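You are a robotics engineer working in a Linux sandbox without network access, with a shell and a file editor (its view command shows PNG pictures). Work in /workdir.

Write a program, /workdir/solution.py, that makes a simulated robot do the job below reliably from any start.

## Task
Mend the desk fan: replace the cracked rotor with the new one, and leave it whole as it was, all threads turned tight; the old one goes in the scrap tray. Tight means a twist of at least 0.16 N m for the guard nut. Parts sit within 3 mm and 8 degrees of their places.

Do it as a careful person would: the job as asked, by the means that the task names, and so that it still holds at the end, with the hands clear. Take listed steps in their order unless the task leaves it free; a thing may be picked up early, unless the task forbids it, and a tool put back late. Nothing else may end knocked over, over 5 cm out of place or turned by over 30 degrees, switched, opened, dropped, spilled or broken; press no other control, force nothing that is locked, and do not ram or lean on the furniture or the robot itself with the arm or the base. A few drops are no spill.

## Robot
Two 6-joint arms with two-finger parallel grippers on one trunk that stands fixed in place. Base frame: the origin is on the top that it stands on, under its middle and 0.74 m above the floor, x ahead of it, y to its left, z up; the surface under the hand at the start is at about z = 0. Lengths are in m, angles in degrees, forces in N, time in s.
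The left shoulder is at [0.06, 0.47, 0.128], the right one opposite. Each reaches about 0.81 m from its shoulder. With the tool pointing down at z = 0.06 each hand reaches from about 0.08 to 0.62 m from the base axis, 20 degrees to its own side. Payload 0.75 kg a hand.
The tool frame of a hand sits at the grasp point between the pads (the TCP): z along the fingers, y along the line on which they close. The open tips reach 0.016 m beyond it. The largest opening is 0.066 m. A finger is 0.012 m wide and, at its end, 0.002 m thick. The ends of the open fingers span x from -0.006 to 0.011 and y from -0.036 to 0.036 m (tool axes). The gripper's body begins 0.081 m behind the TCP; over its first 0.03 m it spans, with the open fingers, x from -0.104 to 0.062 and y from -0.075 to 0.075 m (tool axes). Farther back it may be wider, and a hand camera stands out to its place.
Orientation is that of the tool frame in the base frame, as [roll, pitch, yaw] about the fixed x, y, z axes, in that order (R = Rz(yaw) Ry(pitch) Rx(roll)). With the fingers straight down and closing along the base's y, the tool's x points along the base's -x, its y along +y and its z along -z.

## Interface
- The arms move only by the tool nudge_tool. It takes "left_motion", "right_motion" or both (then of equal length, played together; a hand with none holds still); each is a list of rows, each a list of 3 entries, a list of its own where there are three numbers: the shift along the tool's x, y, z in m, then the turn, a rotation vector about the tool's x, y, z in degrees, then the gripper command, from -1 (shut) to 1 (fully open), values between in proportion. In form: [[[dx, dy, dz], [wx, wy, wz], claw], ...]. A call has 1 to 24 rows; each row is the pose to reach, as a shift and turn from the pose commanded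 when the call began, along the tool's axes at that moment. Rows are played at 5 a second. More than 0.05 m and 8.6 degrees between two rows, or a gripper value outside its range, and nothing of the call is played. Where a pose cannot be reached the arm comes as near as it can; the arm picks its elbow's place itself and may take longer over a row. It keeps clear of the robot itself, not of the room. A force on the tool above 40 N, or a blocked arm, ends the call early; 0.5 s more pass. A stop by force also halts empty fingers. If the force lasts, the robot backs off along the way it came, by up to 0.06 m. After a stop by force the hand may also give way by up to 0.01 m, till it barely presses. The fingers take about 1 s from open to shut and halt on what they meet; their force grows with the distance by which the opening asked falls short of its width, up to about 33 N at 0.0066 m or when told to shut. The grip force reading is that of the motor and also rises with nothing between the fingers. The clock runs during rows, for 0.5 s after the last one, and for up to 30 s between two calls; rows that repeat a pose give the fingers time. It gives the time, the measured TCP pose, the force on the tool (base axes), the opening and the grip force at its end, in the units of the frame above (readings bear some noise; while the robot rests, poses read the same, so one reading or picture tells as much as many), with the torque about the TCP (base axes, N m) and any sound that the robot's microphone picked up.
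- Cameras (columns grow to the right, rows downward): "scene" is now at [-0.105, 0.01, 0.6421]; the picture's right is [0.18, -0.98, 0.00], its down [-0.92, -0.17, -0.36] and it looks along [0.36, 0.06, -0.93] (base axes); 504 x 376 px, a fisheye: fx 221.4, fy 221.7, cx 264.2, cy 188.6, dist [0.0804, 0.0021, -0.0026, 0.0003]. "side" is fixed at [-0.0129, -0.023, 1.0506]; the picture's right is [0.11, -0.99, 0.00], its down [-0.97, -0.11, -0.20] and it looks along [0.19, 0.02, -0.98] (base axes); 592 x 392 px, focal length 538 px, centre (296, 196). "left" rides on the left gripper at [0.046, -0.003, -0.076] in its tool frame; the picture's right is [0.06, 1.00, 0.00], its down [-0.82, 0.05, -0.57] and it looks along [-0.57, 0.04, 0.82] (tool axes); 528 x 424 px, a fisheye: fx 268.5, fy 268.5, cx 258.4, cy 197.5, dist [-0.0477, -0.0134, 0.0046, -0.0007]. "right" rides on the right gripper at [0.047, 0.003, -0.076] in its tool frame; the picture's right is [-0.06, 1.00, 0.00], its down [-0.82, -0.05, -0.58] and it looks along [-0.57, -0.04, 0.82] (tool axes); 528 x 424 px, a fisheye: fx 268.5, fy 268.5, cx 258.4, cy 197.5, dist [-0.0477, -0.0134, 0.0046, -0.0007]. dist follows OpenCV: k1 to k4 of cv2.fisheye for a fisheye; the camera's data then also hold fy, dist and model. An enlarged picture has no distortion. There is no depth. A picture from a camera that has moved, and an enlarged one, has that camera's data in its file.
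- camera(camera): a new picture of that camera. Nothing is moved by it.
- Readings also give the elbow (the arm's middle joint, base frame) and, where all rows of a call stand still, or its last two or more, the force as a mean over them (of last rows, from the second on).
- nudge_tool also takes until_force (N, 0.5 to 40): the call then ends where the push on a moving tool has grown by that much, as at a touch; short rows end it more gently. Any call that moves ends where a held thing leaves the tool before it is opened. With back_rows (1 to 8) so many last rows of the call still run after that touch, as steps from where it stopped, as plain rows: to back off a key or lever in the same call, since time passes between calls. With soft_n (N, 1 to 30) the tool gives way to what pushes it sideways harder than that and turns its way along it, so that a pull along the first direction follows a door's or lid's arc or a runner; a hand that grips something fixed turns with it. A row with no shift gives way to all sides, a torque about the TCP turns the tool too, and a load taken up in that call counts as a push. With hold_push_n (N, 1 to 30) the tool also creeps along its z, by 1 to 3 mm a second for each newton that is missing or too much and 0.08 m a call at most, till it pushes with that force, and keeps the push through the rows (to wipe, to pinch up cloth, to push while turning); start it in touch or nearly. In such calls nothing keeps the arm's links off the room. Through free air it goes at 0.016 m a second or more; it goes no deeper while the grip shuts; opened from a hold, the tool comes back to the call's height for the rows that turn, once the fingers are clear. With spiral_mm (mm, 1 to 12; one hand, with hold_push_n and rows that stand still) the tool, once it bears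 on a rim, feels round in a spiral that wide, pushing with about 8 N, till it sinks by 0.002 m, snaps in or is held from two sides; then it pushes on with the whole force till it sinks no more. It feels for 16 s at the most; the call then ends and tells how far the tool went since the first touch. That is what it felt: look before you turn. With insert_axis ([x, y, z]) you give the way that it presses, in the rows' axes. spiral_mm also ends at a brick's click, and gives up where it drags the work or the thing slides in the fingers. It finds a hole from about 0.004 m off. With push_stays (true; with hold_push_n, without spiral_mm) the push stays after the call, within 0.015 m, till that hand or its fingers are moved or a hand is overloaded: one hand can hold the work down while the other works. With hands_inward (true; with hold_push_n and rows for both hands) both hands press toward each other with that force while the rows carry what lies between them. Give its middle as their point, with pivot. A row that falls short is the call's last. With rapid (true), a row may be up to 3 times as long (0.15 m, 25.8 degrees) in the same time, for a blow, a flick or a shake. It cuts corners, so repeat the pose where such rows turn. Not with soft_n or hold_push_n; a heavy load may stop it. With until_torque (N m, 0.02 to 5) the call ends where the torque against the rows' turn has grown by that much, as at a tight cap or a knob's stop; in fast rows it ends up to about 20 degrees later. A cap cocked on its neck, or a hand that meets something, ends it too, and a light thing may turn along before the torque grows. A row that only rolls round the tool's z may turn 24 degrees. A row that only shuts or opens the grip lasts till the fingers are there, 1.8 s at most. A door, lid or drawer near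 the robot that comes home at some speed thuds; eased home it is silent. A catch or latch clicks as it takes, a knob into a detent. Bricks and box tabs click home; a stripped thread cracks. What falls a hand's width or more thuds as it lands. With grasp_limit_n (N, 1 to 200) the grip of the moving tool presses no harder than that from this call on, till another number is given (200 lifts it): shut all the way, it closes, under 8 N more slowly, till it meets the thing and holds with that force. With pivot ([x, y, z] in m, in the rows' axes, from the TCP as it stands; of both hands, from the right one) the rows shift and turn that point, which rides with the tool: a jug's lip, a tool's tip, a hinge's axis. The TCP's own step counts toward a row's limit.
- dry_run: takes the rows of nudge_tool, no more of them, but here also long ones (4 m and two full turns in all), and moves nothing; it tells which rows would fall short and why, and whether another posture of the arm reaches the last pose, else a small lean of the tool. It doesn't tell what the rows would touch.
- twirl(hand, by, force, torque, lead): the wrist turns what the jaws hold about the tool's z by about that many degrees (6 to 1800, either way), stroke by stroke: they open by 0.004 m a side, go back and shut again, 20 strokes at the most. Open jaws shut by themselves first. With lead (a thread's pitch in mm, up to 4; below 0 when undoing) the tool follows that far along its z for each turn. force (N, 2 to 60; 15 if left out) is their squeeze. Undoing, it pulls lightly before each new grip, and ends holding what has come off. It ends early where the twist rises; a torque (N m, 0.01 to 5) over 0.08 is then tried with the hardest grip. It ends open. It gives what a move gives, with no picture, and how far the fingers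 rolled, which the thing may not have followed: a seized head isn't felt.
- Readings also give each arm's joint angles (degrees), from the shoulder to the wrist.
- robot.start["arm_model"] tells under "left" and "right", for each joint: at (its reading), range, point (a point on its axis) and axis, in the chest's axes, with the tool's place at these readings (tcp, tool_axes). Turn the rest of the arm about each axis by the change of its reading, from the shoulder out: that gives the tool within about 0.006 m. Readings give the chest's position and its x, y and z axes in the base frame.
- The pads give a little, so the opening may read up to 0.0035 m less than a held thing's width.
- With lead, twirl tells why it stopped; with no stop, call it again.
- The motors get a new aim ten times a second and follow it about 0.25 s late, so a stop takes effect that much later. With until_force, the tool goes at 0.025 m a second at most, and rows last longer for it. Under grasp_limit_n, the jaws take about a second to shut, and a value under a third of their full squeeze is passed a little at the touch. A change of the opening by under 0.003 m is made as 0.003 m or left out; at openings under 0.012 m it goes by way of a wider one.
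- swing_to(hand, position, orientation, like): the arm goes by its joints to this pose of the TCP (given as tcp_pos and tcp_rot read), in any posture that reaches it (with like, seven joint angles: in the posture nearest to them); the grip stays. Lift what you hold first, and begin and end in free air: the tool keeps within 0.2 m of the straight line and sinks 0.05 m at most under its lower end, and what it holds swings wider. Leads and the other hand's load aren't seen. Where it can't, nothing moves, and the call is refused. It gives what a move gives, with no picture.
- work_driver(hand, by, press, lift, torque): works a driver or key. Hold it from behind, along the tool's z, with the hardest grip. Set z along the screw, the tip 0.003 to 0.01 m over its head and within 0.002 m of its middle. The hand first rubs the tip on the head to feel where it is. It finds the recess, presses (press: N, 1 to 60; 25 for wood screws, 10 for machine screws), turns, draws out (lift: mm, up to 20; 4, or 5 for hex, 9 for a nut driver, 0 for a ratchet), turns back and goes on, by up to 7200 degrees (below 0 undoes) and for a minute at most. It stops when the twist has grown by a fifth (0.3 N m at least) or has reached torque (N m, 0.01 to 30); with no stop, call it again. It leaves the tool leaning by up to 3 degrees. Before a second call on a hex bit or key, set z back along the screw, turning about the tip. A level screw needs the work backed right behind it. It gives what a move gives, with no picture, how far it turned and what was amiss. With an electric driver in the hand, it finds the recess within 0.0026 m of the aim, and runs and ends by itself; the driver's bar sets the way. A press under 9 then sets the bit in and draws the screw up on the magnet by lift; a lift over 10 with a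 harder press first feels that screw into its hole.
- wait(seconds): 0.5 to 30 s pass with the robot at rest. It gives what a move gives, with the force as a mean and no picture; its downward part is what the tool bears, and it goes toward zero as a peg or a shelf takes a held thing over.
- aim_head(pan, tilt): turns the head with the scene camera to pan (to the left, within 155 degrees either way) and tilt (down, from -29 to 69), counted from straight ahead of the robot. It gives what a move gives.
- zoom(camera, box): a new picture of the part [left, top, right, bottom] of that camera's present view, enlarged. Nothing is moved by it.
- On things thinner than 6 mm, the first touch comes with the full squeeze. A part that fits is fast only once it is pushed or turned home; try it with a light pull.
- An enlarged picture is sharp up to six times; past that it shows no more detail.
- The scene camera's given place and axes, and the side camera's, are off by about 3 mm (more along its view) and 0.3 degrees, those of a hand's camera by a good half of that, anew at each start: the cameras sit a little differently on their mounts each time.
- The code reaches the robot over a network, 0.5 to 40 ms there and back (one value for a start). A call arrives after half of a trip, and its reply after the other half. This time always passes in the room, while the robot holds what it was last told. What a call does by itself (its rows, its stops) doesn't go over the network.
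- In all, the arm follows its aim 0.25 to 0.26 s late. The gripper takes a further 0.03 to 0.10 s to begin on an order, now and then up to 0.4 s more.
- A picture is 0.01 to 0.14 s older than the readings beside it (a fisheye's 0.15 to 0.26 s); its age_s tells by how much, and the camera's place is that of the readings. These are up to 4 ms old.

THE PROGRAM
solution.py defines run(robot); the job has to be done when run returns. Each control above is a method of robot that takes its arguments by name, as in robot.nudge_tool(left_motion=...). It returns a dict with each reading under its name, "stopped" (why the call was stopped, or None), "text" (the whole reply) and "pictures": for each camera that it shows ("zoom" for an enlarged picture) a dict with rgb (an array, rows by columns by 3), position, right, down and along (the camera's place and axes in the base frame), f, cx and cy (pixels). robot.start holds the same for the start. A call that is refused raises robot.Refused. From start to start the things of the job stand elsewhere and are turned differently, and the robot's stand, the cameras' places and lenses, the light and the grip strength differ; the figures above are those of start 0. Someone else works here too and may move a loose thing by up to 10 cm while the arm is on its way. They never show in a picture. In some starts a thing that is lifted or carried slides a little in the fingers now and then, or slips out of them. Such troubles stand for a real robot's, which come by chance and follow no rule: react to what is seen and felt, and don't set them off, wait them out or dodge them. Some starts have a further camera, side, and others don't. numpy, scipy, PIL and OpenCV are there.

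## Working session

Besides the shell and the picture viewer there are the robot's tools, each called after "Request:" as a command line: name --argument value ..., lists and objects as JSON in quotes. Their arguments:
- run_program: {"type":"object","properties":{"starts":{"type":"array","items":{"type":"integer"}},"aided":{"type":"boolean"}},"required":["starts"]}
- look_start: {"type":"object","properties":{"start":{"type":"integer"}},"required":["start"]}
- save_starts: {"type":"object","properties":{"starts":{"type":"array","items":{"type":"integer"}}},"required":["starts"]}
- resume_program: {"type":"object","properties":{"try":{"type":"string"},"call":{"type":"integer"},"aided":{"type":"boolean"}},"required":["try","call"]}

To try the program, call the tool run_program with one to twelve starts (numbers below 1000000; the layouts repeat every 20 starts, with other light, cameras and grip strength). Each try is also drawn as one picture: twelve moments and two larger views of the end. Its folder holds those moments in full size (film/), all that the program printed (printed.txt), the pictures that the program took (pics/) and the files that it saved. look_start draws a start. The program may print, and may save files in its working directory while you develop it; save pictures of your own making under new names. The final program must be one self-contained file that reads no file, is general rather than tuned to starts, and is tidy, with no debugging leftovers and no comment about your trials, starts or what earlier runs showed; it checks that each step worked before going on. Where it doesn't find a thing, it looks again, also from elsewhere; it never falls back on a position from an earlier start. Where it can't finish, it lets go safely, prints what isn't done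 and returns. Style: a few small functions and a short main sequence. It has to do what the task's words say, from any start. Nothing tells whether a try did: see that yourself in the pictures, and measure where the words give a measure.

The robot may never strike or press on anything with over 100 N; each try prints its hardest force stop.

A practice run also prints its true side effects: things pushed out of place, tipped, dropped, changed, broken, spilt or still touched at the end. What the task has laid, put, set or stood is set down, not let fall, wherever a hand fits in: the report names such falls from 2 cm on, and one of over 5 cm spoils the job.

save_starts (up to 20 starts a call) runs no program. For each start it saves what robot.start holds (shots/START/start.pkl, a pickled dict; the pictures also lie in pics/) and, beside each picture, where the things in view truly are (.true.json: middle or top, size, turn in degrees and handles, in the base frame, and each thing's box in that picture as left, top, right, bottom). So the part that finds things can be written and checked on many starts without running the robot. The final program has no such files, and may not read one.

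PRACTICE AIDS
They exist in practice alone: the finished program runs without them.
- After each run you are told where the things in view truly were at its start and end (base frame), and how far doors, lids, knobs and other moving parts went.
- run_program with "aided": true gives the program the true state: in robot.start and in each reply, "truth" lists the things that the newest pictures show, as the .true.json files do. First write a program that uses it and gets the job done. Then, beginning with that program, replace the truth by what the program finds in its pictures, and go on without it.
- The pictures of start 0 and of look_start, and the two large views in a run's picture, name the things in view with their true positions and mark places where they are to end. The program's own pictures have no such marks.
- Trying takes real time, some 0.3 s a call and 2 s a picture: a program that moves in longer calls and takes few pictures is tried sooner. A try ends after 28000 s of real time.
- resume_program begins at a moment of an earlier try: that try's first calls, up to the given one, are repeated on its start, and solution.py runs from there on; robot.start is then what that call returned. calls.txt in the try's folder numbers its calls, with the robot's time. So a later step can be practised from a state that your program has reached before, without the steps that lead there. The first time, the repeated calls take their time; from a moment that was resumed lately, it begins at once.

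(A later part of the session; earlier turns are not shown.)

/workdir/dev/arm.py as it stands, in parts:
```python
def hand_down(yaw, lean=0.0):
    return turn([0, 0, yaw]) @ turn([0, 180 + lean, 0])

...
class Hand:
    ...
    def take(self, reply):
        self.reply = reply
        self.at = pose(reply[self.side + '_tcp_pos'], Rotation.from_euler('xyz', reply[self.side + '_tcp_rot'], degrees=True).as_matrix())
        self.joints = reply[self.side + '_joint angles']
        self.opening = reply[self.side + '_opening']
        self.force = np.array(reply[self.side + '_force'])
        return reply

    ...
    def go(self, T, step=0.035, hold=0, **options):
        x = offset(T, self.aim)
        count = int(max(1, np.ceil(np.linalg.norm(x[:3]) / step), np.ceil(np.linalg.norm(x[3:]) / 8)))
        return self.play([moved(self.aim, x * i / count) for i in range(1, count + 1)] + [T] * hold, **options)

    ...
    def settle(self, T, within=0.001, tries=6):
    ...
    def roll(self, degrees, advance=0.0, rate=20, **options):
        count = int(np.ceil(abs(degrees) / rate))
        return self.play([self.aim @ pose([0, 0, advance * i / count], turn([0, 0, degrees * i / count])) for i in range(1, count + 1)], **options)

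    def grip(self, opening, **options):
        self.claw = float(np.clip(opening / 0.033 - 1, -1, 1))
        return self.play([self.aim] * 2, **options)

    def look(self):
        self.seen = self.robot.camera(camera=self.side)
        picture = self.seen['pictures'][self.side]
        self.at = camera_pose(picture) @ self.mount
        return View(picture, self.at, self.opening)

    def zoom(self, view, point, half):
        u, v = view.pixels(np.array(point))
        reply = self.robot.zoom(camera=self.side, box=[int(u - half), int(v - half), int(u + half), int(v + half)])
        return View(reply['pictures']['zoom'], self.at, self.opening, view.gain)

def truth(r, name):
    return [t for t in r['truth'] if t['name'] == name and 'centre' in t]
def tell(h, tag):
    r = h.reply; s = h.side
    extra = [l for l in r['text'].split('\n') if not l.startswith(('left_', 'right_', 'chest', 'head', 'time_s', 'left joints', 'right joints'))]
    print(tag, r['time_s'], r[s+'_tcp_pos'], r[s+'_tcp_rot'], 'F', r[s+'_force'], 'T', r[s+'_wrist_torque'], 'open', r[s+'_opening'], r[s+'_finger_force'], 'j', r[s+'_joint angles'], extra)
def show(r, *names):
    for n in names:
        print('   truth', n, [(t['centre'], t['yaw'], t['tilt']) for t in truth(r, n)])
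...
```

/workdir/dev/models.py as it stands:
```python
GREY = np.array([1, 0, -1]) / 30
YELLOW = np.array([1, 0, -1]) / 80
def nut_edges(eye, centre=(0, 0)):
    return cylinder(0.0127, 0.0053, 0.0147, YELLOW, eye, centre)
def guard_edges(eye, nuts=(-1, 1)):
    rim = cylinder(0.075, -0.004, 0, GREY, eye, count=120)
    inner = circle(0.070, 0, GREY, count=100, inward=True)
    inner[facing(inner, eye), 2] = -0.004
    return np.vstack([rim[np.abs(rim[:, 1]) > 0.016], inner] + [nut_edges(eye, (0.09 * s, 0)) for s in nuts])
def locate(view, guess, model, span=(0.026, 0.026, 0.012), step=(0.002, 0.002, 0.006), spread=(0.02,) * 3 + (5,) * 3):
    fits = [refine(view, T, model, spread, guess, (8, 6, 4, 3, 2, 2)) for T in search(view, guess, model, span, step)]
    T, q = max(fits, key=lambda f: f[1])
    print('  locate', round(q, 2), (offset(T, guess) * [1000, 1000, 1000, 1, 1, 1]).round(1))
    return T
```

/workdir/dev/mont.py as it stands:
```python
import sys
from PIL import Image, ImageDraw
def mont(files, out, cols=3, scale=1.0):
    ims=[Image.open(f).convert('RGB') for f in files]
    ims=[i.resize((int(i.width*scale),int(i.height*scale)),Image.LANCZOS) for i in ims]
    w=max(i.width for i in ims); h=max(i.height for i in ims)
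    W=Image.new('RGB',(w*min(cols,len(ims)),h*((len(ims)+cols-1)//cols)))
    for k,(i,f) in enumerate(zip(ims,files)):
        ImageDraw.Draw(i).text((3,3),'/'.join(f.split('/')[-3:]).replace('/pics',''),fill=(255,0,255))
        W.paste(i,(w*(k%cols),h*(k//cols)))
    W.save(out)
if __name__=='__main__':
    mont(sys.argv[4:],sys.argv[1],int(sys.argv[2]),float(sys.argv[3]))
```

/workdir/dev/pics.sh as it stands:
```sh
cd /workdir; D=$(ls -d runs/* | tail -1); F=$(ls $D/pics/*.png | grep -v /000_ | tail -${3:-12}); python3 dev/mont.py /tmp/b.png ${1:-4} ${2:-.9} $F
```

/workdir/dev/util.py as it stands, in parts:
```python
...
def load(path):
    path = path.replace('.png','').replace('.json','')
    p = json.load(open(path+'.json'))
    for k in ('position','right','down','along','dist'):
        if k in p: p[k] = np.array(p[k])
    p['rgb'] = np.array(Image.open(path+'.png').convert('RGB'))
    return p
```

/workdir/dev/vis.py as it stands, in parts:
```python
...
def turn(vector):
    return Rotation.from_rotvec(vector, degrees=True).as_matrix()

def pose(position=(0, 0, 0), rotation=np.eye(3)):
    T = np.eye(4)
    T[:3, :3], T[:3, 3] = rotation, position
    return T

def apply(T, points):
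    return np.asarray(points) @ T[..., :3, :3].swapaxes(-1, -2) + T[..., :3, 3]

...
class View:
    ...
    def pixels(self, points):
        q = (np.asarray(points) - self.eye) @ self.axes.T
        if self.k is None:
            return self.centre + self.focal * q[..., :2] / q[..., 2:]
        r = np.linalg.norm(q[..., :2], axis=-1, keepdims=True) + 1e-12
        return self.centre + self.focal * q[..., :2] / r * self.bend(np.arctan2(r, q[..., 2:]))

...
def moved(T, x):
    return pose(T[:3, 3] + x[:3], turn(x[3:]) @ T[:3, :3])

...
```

View /tmp/b.png

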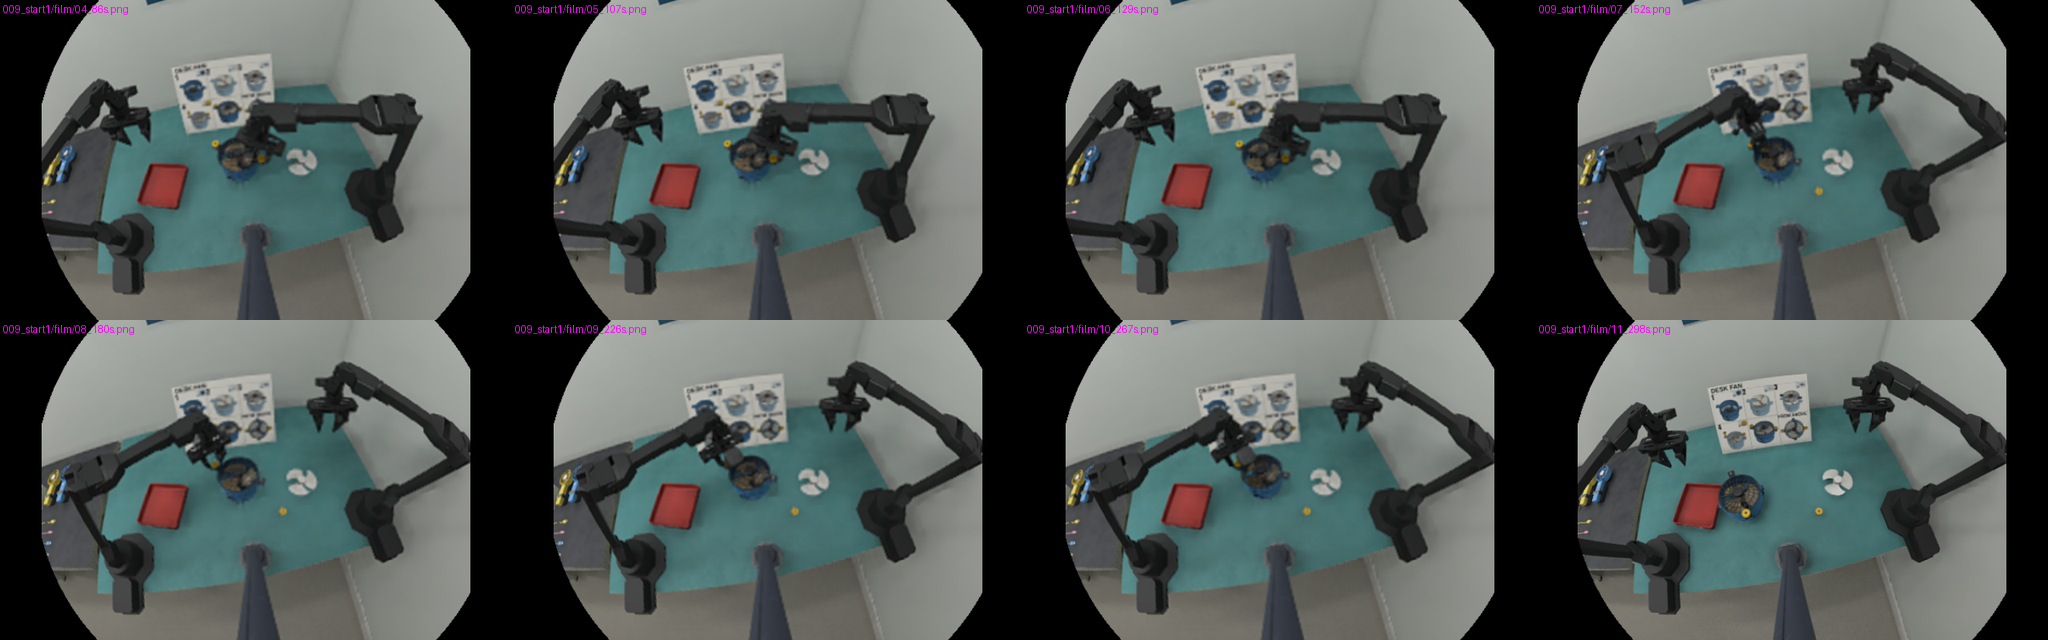

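```bash
cd /workdir; grep -n -E "camera|zoom" runs/009_start1/calls.txt | tail -6; sed -n '160,192p' runs/009_start1/calls.txt | tr '\n' ';'
python3 - <<'EOF'
s=open('dev/arm.py').read()
s+='''
def resumed(robot, start):
    import pickle
    s = pickle.load(open(f'/workdir/shots/{start}/start.pkl', 'rb'))
    now = robot.start
    robot.start = s
    hands = Hand(robot, 'left'), Hand(robot, 'right')
    r = robot.wait(seconds=0.5)
    for h in hands:
        h.take(r); h.aim = h.at
        h.claw = -1.0 if r[h.side + '_finger_force'] > 8 else h.opening / .033 - 1
    return hands
'''
open('dev/arm.py','w').write(s)
EOF
cat > dev/e1.py <<'EOF'
def run(robot):
    L, R = resumed(robot, 1)
    H = L
    def say(tag):
        s = robot.camera(camera='left')
        print(tag, H.reply['time_s'], H.at[2,3].round(4), H.joints[6], H.opening, H.reply[H.side+'_wrist_torque'][2], [(t['centre'], t['yaw'], t['tilt']) for t in truth(s, 'guard nut') + truth(s, 'desk fan') if np.linalg.norm(t['centre']-H.at[:3,3])<.12], H.reply.get('sound'))
    say('start')
    for i in range(5):
        H.grip(0); say('shut')
        H.roll(-180, -0.0005); say('turned')
        H.grip(0.036)
        H.roll(180); say('back')
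EOF
cat dev/vis.py dev/arm.py dev/models.py dev/e1.py > solution.py
```

```text
104:104 149.8 s camera
111:111 158.0 s camera
119:119 166.8 s camera
191:191 288.5 s camera
192:192 288.5 s zoom
198:198 295.1 s camera
160 235.3 s nudge_tool;161 236.5 s nudge_tool;162 239.0 s nudge_tool;163 240.6 s nudge_tool;164 242.9 s nudge_tool;165 244.1 s nudge_tool;166 246.4 s nudge_tool;167 247.6 s nudge_tool;168 249.9 s nudge_tool;169 251.1 s nudge_tool;170 253.4 s nudge_tool;171 254.6 s nudge_tool;172 256.9 s nudge_tool;173 258.1 s nudge_tool;174 260.4 s nudge_tool;175 261.6 s nudge_tool;176 263.9 s nudge_tool;177 265.1 s nudge_tool;178 267.4 s nudge_tool;179 268.6 s nudge_tool;180 270.9 s nudge_tool;181 272.1 s nudge_tool;182 274.4 s nudge_tool;183 275.6 s nudge_tool;184 277.9 s nudge_tool;185 279.3 s nudge_tool;186 281.6 s nudge_tool;187 282.8 s nudge_tool;188 285.1 s nudge_tool;189 286.7 s nudge_tool;190 288.4 s nudge_tool;191 288.5 s camera;192 288.5 s zoom;
```

Request:
resume_program --try "009_start1" --call 174 --aided true

```text
start 1: the program ran to its end; ended at 298 s after 37 calls; force stops 0; side effects: none; picture: runs/010_start1/film.png
truly, at the start (base frame, m): desk fan middle [0.292, 0.001, 0.053], turned -127.0 degrees; fan guard middle [0.292, 0.001, 0.104], turned -127.0 degrees; new rotor middle [0.252, -0.238, 0.014], turned -105.0 degrees; guard nut middle [0.346, 0.073, 0.106], turned -127.0 degrees; guard nut middle [0.237, -0.07, 0.106], turned -127.0 degrees; cracked rotor middle [0.289, 0.001, 0.078], turned -127.0 degrees; scrap tray top [0.26, 0.326, 0.004], turned -105.0 degrees; scrap tray middle [0.26, 0.326, 0.015], turned -105.0 degrees; leaflet middle [0.596, 0.017, 0.133], turned -92.0 degrees
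truly, at the end (base frame, m): desk fan middle [0.263, 0.021, 0.053], turned -140.0 degrees; fan guard middle [0.262, 0.021, 0.104], turned -141.0 degrees; new rotor middle [0.252, -0.238, 0.014], turned -105.0 degrees; guard nut middle [0.331, 0.078, 0.112], turned -61.0 degrees; guard nut middle [0.144, -0.13, 0.008], turned 127.0 degrees; cracked rotor middle [0.26, 0.021, 0.078], turned -140.0 degrees; scrap tray top [0.236, 0.348, 0.004], turned -114.0 degrees; leaflet middle [0.596, 0.017, 0.133], turned -92.0 degrees; scrap tray middle [0.236, 0.348, 0.015], turned -114.0 degrees
start 261.5 0.1241 -96.0 0.0364 0.06 [([0.336, 0.084, 0.112], -168.0, 0), ([0.296, 0.003, 0.053], -116.0, 0)] None
shut 262.7 0.1239 -96.0 0.0244 0.04 [([0.338, 0.082, 0.112], -168.0, 0), ([0.297, 0.002, 0.053], -117.0, 0)] None
turned 265.1 0.1245 82.9 0.024 -0.04 [([0.334, 0.084, 0.113], 12.0, 3), ([0.297, 0.003, 0.053], -115.0, 0)] None
back 268.8 0.1248 -95.9 0.036 0.03 [([0.335, 0.084, 0.112], -38.0, 0), ([0.297, 0.003, 0.053], -115.0, 0)] None
shut 270.2 0.1246 -96.2 0.0248 0.0 [([0.338, 0.083, 0.112], -38.0, 0), ([0.298, 0.002, 0.053], -116.0, 0)] None
turned 272.6 0.1247 82.1 0.024 -0.3 [([0.33, 0.077, 0.112], 128.0, 1), ([0.389, 0.145, 0.053], 50.0, 1)] None
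back 276.2 0.1249 -95.5 0.036 0.07 [([0.33, 0.077, 0.113], 127.0, 0), ([0.389, 0.144, 0.053], 49.0, 0)] None
shut 277.4 0.125 -96.1 0.024 0.04 [([0.328, 0.078, 0.113], 126.0, 0), ([0.389, 0.145, 0.053], 48.0, 0)] None
turned 279.8 0.1251 81.9 0.024 -0.4 [([0.331, 0.079, 0.113], -59.0, 4), ([0.262, 0.018, 0.057], -137.0, 4)] None
back 283.5 0.1251 -95.5 0.036 0.01 [([0.329, 0.076, 0.113], -62.0, 0), ([0.26, 0.019, 0.053], -140.0, 0)] None
shut 284.9 0.1254 -96.1 0.024 0.07 [([0.328, 0.077, 0.113], -61.0, 0), ([0.26, 0.019, 0.053], -140.0, 0)] None
turned 287.3 0.126 83.0 0.024 -0.03 [([0.332, 0.079, 0.113], 118.0, 2), ([0.263, 0.021, 0.053], -140.0, 0)] None
back 290.9 0.1263 -95.6 0.036 0.04 [([0.332, 0.079, 0.112], 118.0, 0), ([0.263, 0.021, 0.053], -140.0, 0)] None
shut 292.1 0.1264 -96.0 0.0248 0.02 [([0.332, 0.079, 0.113], 120.0, 0), ([0.263, 0.021, 0.053], -140.0, 0)] None
turned 294.5 0.1268 83.0 0.0248 0.05 [([0.331, 0.078, 0.113], -61.0, 2), ([0.263, 0.021, 0.053], -140.0, 0)] None
back 298.0 0.1268 -95.6 0.0356 0.07 [([0.331, 0.078, 0.112], -61.0, 0), ([0.263, 0.021, 0.053], -140.0, 0)] None
```

```bash
cd /workdir
cat > dev/e1.py <<'EOF'
def heading(H, p):
    d = np.asarray(p)[:2] - H.shoulder[:2]
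    return np.degrees(np.arctan2(d[1], d[0]))
def over(H, T, p, lean=0):
    P = apply(T, p)
    yaw = heading(H, P) - np.degrees(np.arctan2(T[1, 0], T[0, 0]))
    return T @ pose(p, hand_down(yaw, lean))
def up(T, z): return moved(T, np.r_[0, 0, z, 0, 0, 0])
def run(robot):
    L, R = Hand(robot, 'left'), Hand(robot, 'right')
    t = truth(robot.start, 'desk fan')[0]
    fan0 = pose([*t['centre'][:2], 0.099], turn([0, 0, t['yaw']]))
    L.go(pose([.3, .3, .25], hand_down(0)))
    for H, s, nuts in ((R, 1, (-1, 1)), (L, -1, (-1,))):
        model = lambda eye: guard_edges(eye, nuts)
        H.go(over(H, fan0, [.09*s, 0, .05]))
        fan = locate(H.look(), fan0, model)
        H.settle(over(H, fan, [.09*s, 0, .04]))
        fan = locate(H.look(), fan, model)
        H.grip(.04)
        H.settle(over(H, fan, [.09*s, 0, .02]))
        v = H.look(); fan = locate(v, fan, model)
        H.settle(over(H, fan, [.09*s, 0, .02]))
        H.roll(100)
        for i in range(10):
            H.grip(0)
            H.roll(-200, -0.00055)
            H.grip(0.038)
            H.roll(200 if i < 9 else 250)
        H.grip(0); H.roll(-200, -.0006); H.roll(-100, -.003); 
        H.go(up(H.aim, .03), step=.005); H.roll(150)
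        v = H.look(); show(H.seen, 'guard nut', 'desk fan')
        spot = pose([.14, -.13*s, .06], H.aim[:3,:3])
        H.go(up(spot, .1)); H.go(spot)
        H.go(up(spot, -.06), step=.004, until_force=6)
        H.grip(.05); H.go(spot); H.go(up(spot, .15))
        H.go(pose([.3, -.3*s, .25], hand_down(0)))
    H = R; model = lambda eye: guard_edges(eye, ())
    H.grip(.066)
    H.go(over(H, fan0, [0, 0, .06]))
    v = H.look(); fan = locate(v, fan0, model)
    H.zoom(v, apply(fan, [.09, 0, 0]), 40)
    H.settle(over(H, fan, [0, 0, .019]))
    v = H.look(); fan = locate(v, fan, model)
    H.settle(over(H, fan, [0, 0, .019]))
    H.grip(0); tell(H, 'guard')
    H.look()
    H.go(up(H.aim, .04), step=.005); H.look(); show(H.seen, 'fan guard', 'desk fan')
    spot = pose([.42, -.2, .06], H.aim[:3,:3])
    H.go(up(spot, .1)); H.go(spot)
    H.go(up(spot, -.06), step=.004, until_force=6); tell(H, 'down')
    H.grip(.066); H.go(up(spot, .02)); H.look(); show(H.seen, 'fan guard'); H.go(up(spot, .12))
    H.go(over(H, fan0, [0, 0, .06])); v = H.look()
    H.go(over(H, fan0, [.09, 0, .04], -30)); v = H.look(); H.zoom(v, apply(fan0, [.09, 0, 0]), 45); H.zoom(v, apply(fan0, [0, 0, -.01]), 60)
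    H.go(over(H, fan0, [0, 0, .06]))
EOF
cat dev/vis.py dev/arm.py dev/models.py dev/e1.py > solution.py
```

```text
(no output)
```

Request:
run_program --starts '[1]' --aided true

```text
start 1: the program crashed; ended at 246 s after 150 calls; force stops 0; side effects: none; picture: runs/011_start1/film.png
truly, at the start (base frame, m): desk fan middle [0.292, 0.001, 0.053], turned -127.0 degrees; fan guard middle [0.292, 0.001, 0.104], turned -127.0 degrees; new rotor middle [0.252, -0.238, 0.014], turned -105.0 degrees; guard nut middle [0.346, 0.073, 0.106], turned -127.0 degrees; guard nut middle [0.237, -0.07, 0.106], turned -127.0 degrees; cracked rotor middle [0.289, 0.001, 0.078], turned -127.0 degrees; scrap tray top [0.26, 0.326, 0.004], turned -105.0 degrees; scrap tray middle [0.26, 0.326, 0.015], turned -105.0 degrees; leaflet middle [0.596, 0.017, 0.133], turned -92.0 degrees
truly, at the end (base frame, m): desk fan middle [0.295, 0.0, 0.053], turned -115.0 degrees; fan guard middle [0.296, 0.001, 0.104], turned -115.0 degrees; new rotor middle [0.252, -0.238, 0.014], turned -105.0 degrees; guard nut middle [0.144, 0.127, 0.008], turned -133.0 degrees; guard nut middle [0.145, -0.129, 0.008], turned -135.0 degrees; cracked rotor middle [0.293, -0.001, 0.078], turned -115.0 degrees; scrap tray top [0.26, 0.326, 0.004], turned -105.0 degrees; scrap tray middle [0.26, 0.326, 0.015], turned -105.0 degrees; leaflet middle [0.596, 0.017, 0.133], turned -92.0 degrees
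  locate 0.73 [-11.2   7.6  -3.2   0.5   1.    5.1]
  locate 0.7 [ 3.8 -1.6  3.8 -0.2 -0.1 -2. ]
  locate 0.71 [-1.  -2.1  1.9 -0.7 -0.4  0. ]
   truth guard nut [([0.332, 0.08, 0.106], -122.0, 0), ([0.237, -0.073, 0.136], -136.0, 1)]
   truth desk fan [([0.284, 0.003, 0.053], -122.0, 0)]
STOP right stopped in row 14 (right hand): the force on the tool changed by as much as was asked; the commanded pose now lies on the row's line, as far along as the tool got
  locate 0.77 [-11.1 -10.    0.1  -1.4   1.7   6.1]
  locate 0.78 [ 0.8  7.2  3.7 -0.4 -0.2  1.4]
  locate 0.72 [1.1 0.5 0.  0.1 0.1 0.3]
   truth guard nut [([0.33, 0.078, 0.14], -130.0, 1), ([0.145, -0.129, 0.008], -135.0, 0)]
   truth desk fan [([0.295, 0.0, 0.053], -115.0, 0)]
STOP left stopped in row 15 (left hand): the force on the tool changed by as much as was asked; the commanded pose now lies on the row's line, as far along as the tool got
  locate 0.85 [-1.5 10.8 -4.3  0.4  0.5 -0. ]
Traceback (most recent call last):
  File "solution.py", line 357, in run
    H.zoom(v, apply(fan, [.09, 0, 0]), 40)
    ~~~~~~^^^^^^^^^^^^^^^^^^^^^^^^^^^^^^^^
  File "solution.py", line 277, in zoom
    reply = self.robot.zoom(camera=self.side, box=[int(u - half), int(v - half), int(u + half), int(v + half)])
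Refused: -56 is not a number from 0 to 424
```

```bash
bash /workdir/dev/pics.sh 4 .95 8; tail -1 /workdir/runs/011_start1/calls.txt
```

```text
149 245.8 s camera
```

View /tmp/b.png

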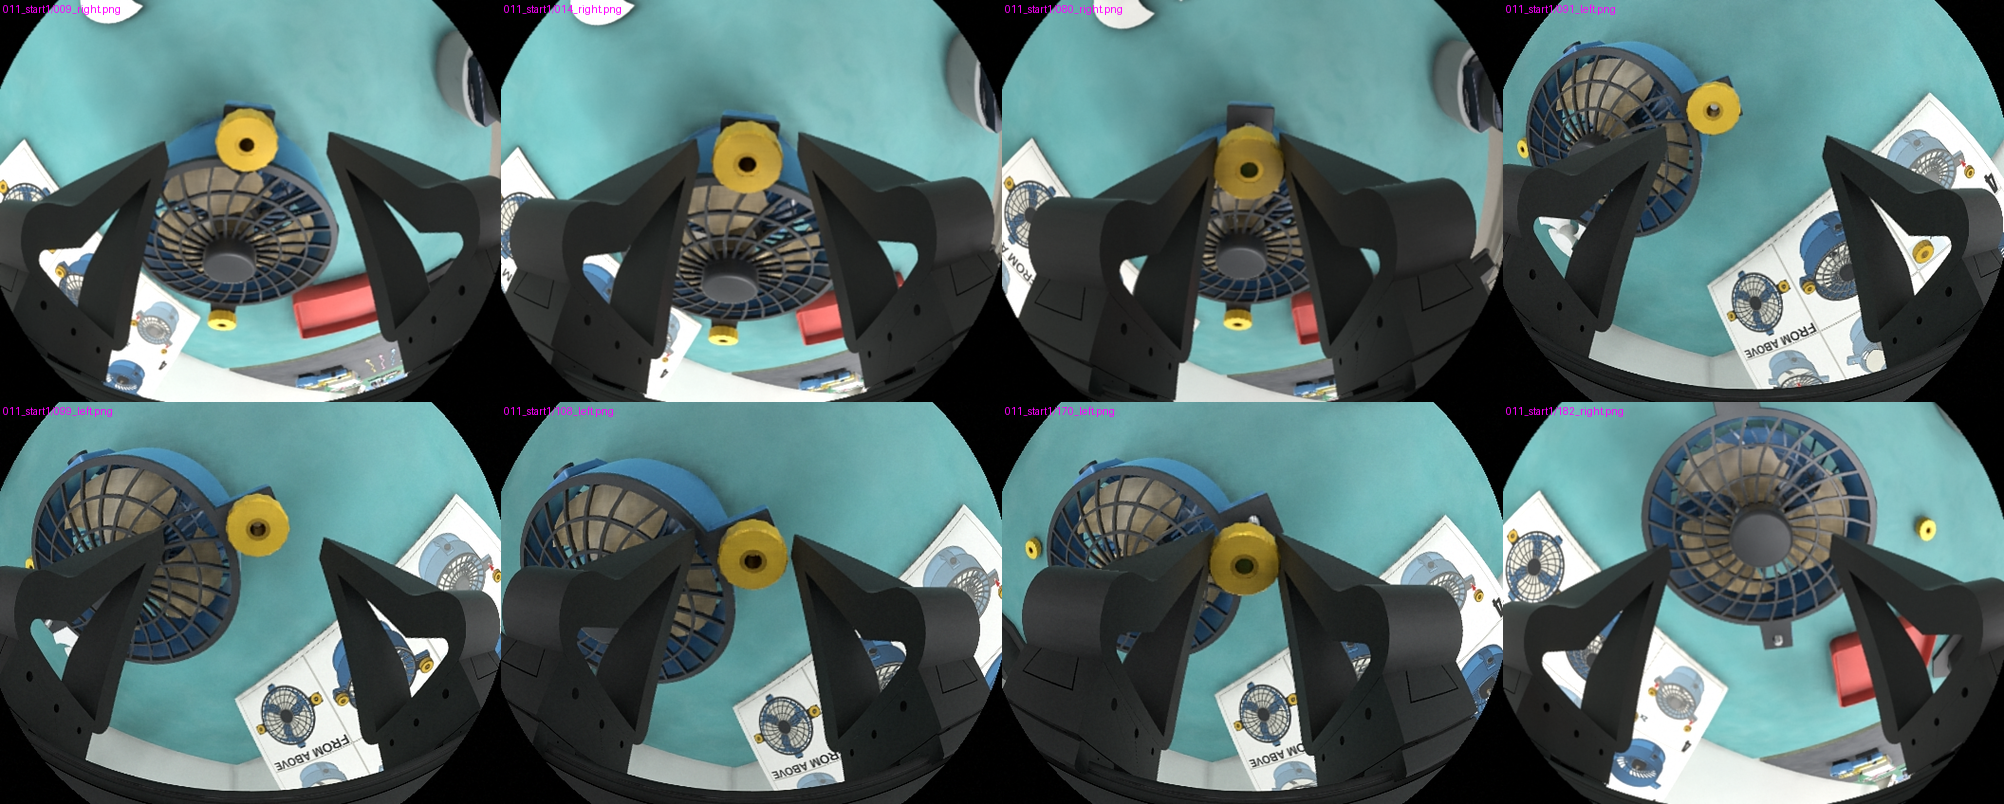

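```bash
cd /workdir; python3 - <<'EOF'
s=open('dev/arm.py').read()
s=s.replace("        u, v = view.pixels(np.array(point))\n","        u, v = np.clip(view.pixels(np.array(point)), half, np.array(view.rgb.shape[1::-1]) - half)\n")
e=open('dev/e1.py').read()
s+=e[:e.index('def run')]
open('dev/arm.py','w').write(s)
EOF
cat > dev/e1.py <<'EOF'
def run(robot):
    L, R = resumed(robot, 1)
    H = R; model = lambda eye: guard_edges(eye, ())
    v = H.look()
    t = truth(H.seen, 'desk fan')[0]
    fan0 = pose([*t['centre'][:2], 0.099], turn([0, 0, t['yaw']]))
    fan = locate(v, fan0, model)
    H.settle(over(H, fan, [0, 0, .03]))
    v = H.look(); fan = locate(v, fan, model)
    H.settle(over(H, fan, [0, 0, .019]))
    H.grip(0); tell(H, 'guard')
    H.look()
    H.go(up(H.aim, .04), step=.005); H.look(); show(H.seen, 'fan guard', 'desk fan')
    spot = pose([.42, -.2, .06], H.aim[:3,:3])
    H.go(up(spot, .1)); H.go(spot)
    H.go(up(spot, -.06), step=.004, until_force=6); tell(H, 'down')
    H.grip(.066); H.go(up(spot, .02)); H.look(); show(H.seen, 'fan guard'); H.go(up(spot, .12))
    H.go(over(H, fan, [0, 0, .06])); v = H.look()
    H.go(over(H, fan, [.09, 0, .04], -35)); v = H.look(); H.zoom(v, apply(fan, [.09, 0, 0]), 45); H.zoom(v, apply(fan, [0, 0, -.01]), 60)
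    H.go(over(H, fan, [0, 0, .04]))
    H.grip(.045)
    H.settle(over(H, fan, [0, 0, -.002])); H.look()
    H.grip(0); tell(H, 'rotor'); H.look()
    for i in range(4):
        H.go(up(H.aim, .005), step=.002); tell(H, 'pull'); show(robot.camera(camera='right'), 'cracked rotor', 'desk fan')
EOF
cat dev/vis.py dev/arm.py dev/models.py dev/e1.py > solution.py
```

```text
(no output)
```

Request:
resume_program --try "011_start1" --call 148 --aided true

```text
start 1: the program ran to its end; ended at 287 s after 42 calls; force stops 0; side effects: df worn is still touched; picture: runs/012_start1/film.png
truly, at the start (base frame, m): desk fan middle [0.292, 0.001, 0.053], turned -127.0 degrees; fan guard middle [0.292, 0.001, 0.104], turned -127.0 degrees; new rotor middle [0.252, -0.238, 0.014], turned -105.0 degrees; guard nut middle [0.346, 0.073, 0.106], turned -127.0 degrees; guard nut middle [0.237, -0.07, 0.106], turned -127.0 degrees; cracked rotor middle [0.289, 0.001, 0.078], turned -127.0 degrees; scrap tray top [0.26, 0.326, 0.004], turned -105.0 degrees; scrap tray middle [0.26, 0.326, 0.015], turned -105.0 degrees; leaflet middle [0.596, 0.017, 0.133], turned -92.0 degrees
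truly, at the end (base frame, m): desk fan middle [0.294, -0.002, 0.06], turned -115.0 degrees; fan guard middle [0.424, -0.198, 0.009], turned -115.0 degrees; new rotor middle [0.252, -0.238, 0.014], turned -105.0 degrees; guard nut middle [0.144, 0.127, 0.008], turned -133.0 degrees; guard nut middle [0.145, -0.129, 0.008], turned -135.0 degrees; cracked rotor middle [0.292, -0.003, 0.084], turned -115.0 degrees; scrap tray top [0.26, 0.326, 0.004], turned -105.0 degrees; scrap tray middle [0.26, 0.326, 0.015], turned -105.0 degrees; leaflet middle [0.598, 0.017, 0.133], turned -92.0 degrees
  locate 0.86 [-2.8  3.7 -0.6  0.5  0.6 -0. ]
  locate 0.81 [ 0.7 -0.2 -0.   0.1  0.1 -0. ]
guard 257.1 [0.293, 0.0038, 0.1174] [179.6, 0.1, -115.5] F [2.4, 3.9, 4.5] T [-0.05, 0.38, 0.0] open 0.0344 33.1 j [63.7, 37.0, 0.0, 55.8, 0.4, 87.1, -0.9] []
   truth fan guard [([0.294, 0.001, 0.142], -115.0, 0)]
   truth desk fan [([0.295, 0.0, 0.053], -115.0, 0)]
STOP right stopped in row 13 (right hand): the force on the tool changed by as much as was asked; the commanded pose now lies on the row's line, as far along as the tool got
down 265.9 [0.4242, -0.1962, 0.0225] [179.8, 1.3, -115.8] F [3.2, 1.5, 0.0] T [0.03, 0.05, -0.02] open 0.0344 33.3 j [36.6, 27.1, 0.0, 91.9, 0.8, 59.9, -28.1] ["stopped in row 13 (right hand): the force on the tool changed by as much as was asked; the commanded pose now lies on the row's line, as far along as the tool got"]
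   truth fan guard [([0.424, -0.198, 0.009], -115.0, 0)]
rotor 282.5 [0.2933, 0.0026, 0.095] [179.4, 0.1, -116.2] F [-1.7, -3.6, 4.9] T [0.11, -0.14, -0.02] open 0.0324 33.1 j [63.5, 37.3, 0.0, 59.5, 0.6, 83.1, -0.4] []
pull 283.7 [0.2933, 0.0026, 0.095] [179.4, 0.0, -116.2] F [-8.5, -16.1, -6.2] T [0.54, -0.33, 0.01] open 0.0324 33.6 j [63.5, 37.4, 0.0, 59.4, 0.6, 83.3, -0.4] []
   truth cracked rotor [([0.293, -0.001, 0.078], -115.0, 0)]
   truth desk fan [([0.295, 0.0, 0.053], -115.0, 0)]
pull 284.9 [0.2922, 0.0008, 0.0952] [179.4, -1.0, -116.2] F [-5.0, -8.8, -3.2] T [0.36, -0.02, -0.01] open 0.0324 33.0 j [63.5, 37.6, 0.0, 58.9, 0.6, 84.5, -0.4] []
   truth cracked rotor [([0.292, -0.003, 0.078], -115.0, 0)]
   truth desk fan [([0.294, -0.002, 0.053], -115.0, 0)]
pull 286.1 [0.2922, 0.0008, 0.0981] [179.4, -1.1, -116.2] F [-11.3, -21.0, -11.3] T [0.45, -0.12, -0.05] open 0.0324 33.3 j [63.5, 37.7, 0.0, 58.2, 0.6, 85.2, -0.4] []
   truth cracked rotor [([0.292, -0.003, 0.08], -115.0, 0)]
   truth desk fan [([0.294, -0.002, 0.056], -115.0, 0)]
pull 287.3 [0.2921, 0.0005, 0.1019] [179.4, -1.3, -116.2] F [-11.2, -21.6, -11.4] T [0.46, -0.1, 0.01] open 0.0324 32.4 j [63.5, 37.8, 0.0, 57.4, 0.6, 86.2, -0.4] []
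   truth cracked rotor [([0.292, -0.003, 0.084], -115.0, 0)]
   truth desk fan [([0.294, -0.002, 0.06], -115.0, 0)]
```

```bash
bash /workdir/dev/pics.sh 4 .95 13; cd /workdir; D=$(ls -d runs/* | tail -1); tail -1 $D/calls.txt; head -9 $D/printed.txt | cut -c1-200
```

```text
190 287.4 s camera
  locate 0.86 [-2.8  3.7 -0.6  0.5  0.6 -0. ]
  locate 0.81 [ 0.7 -0.2 -0.   0.1  0.1 -0. ]
guard 257.1 [0.293, 0.0038, 0.1174] [179.6, 0.1, -115.5] F [2.4, 3.9, 4.5] T [-0.05, 0.38, 0.0] open 0.0344 33.1 j [63.7, 37.0, 0.0, 55.8, 0.4, 87.1, -0.9] []
   truth fan guard [([0.294, 0.001, 0.142], -115.0, 0)]
   truth desk fan [([0.295, 0.0, 0.053], -115.0, 0)]
STOP right stopped in row 13 (right hand): the force on the tool changed by as much as was asked; the commanded pose now lies on the row's line, as far along as the tool got
down 265.9 [0.4242, -0.1962, 0.0225] [179.8, 1.3, -115.8] F [3.2, 1.5, 0.0] T [0.03, 0.05, -0.02] open 0.0344 33.3 j [36.6, 27.1, 0.0, 91.9, 0.8, 59.9, -28.1] ["stopped in row 13 (right hand): the for
   truth fan guard [([0.424, -0.198, 0.009], -115.0, 0)]
rotor 282.5 [0.2933, 0.0026, 0.095] [179.4, 0.1, -116.2] F [-1.7, -3.6, 4.9] T [0.11, -0.14, -0.02] open 0.0324 33.1 j [63.5, 37.3, 0.0, 59.5, 0.6, 83.1, -0.4] []
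```

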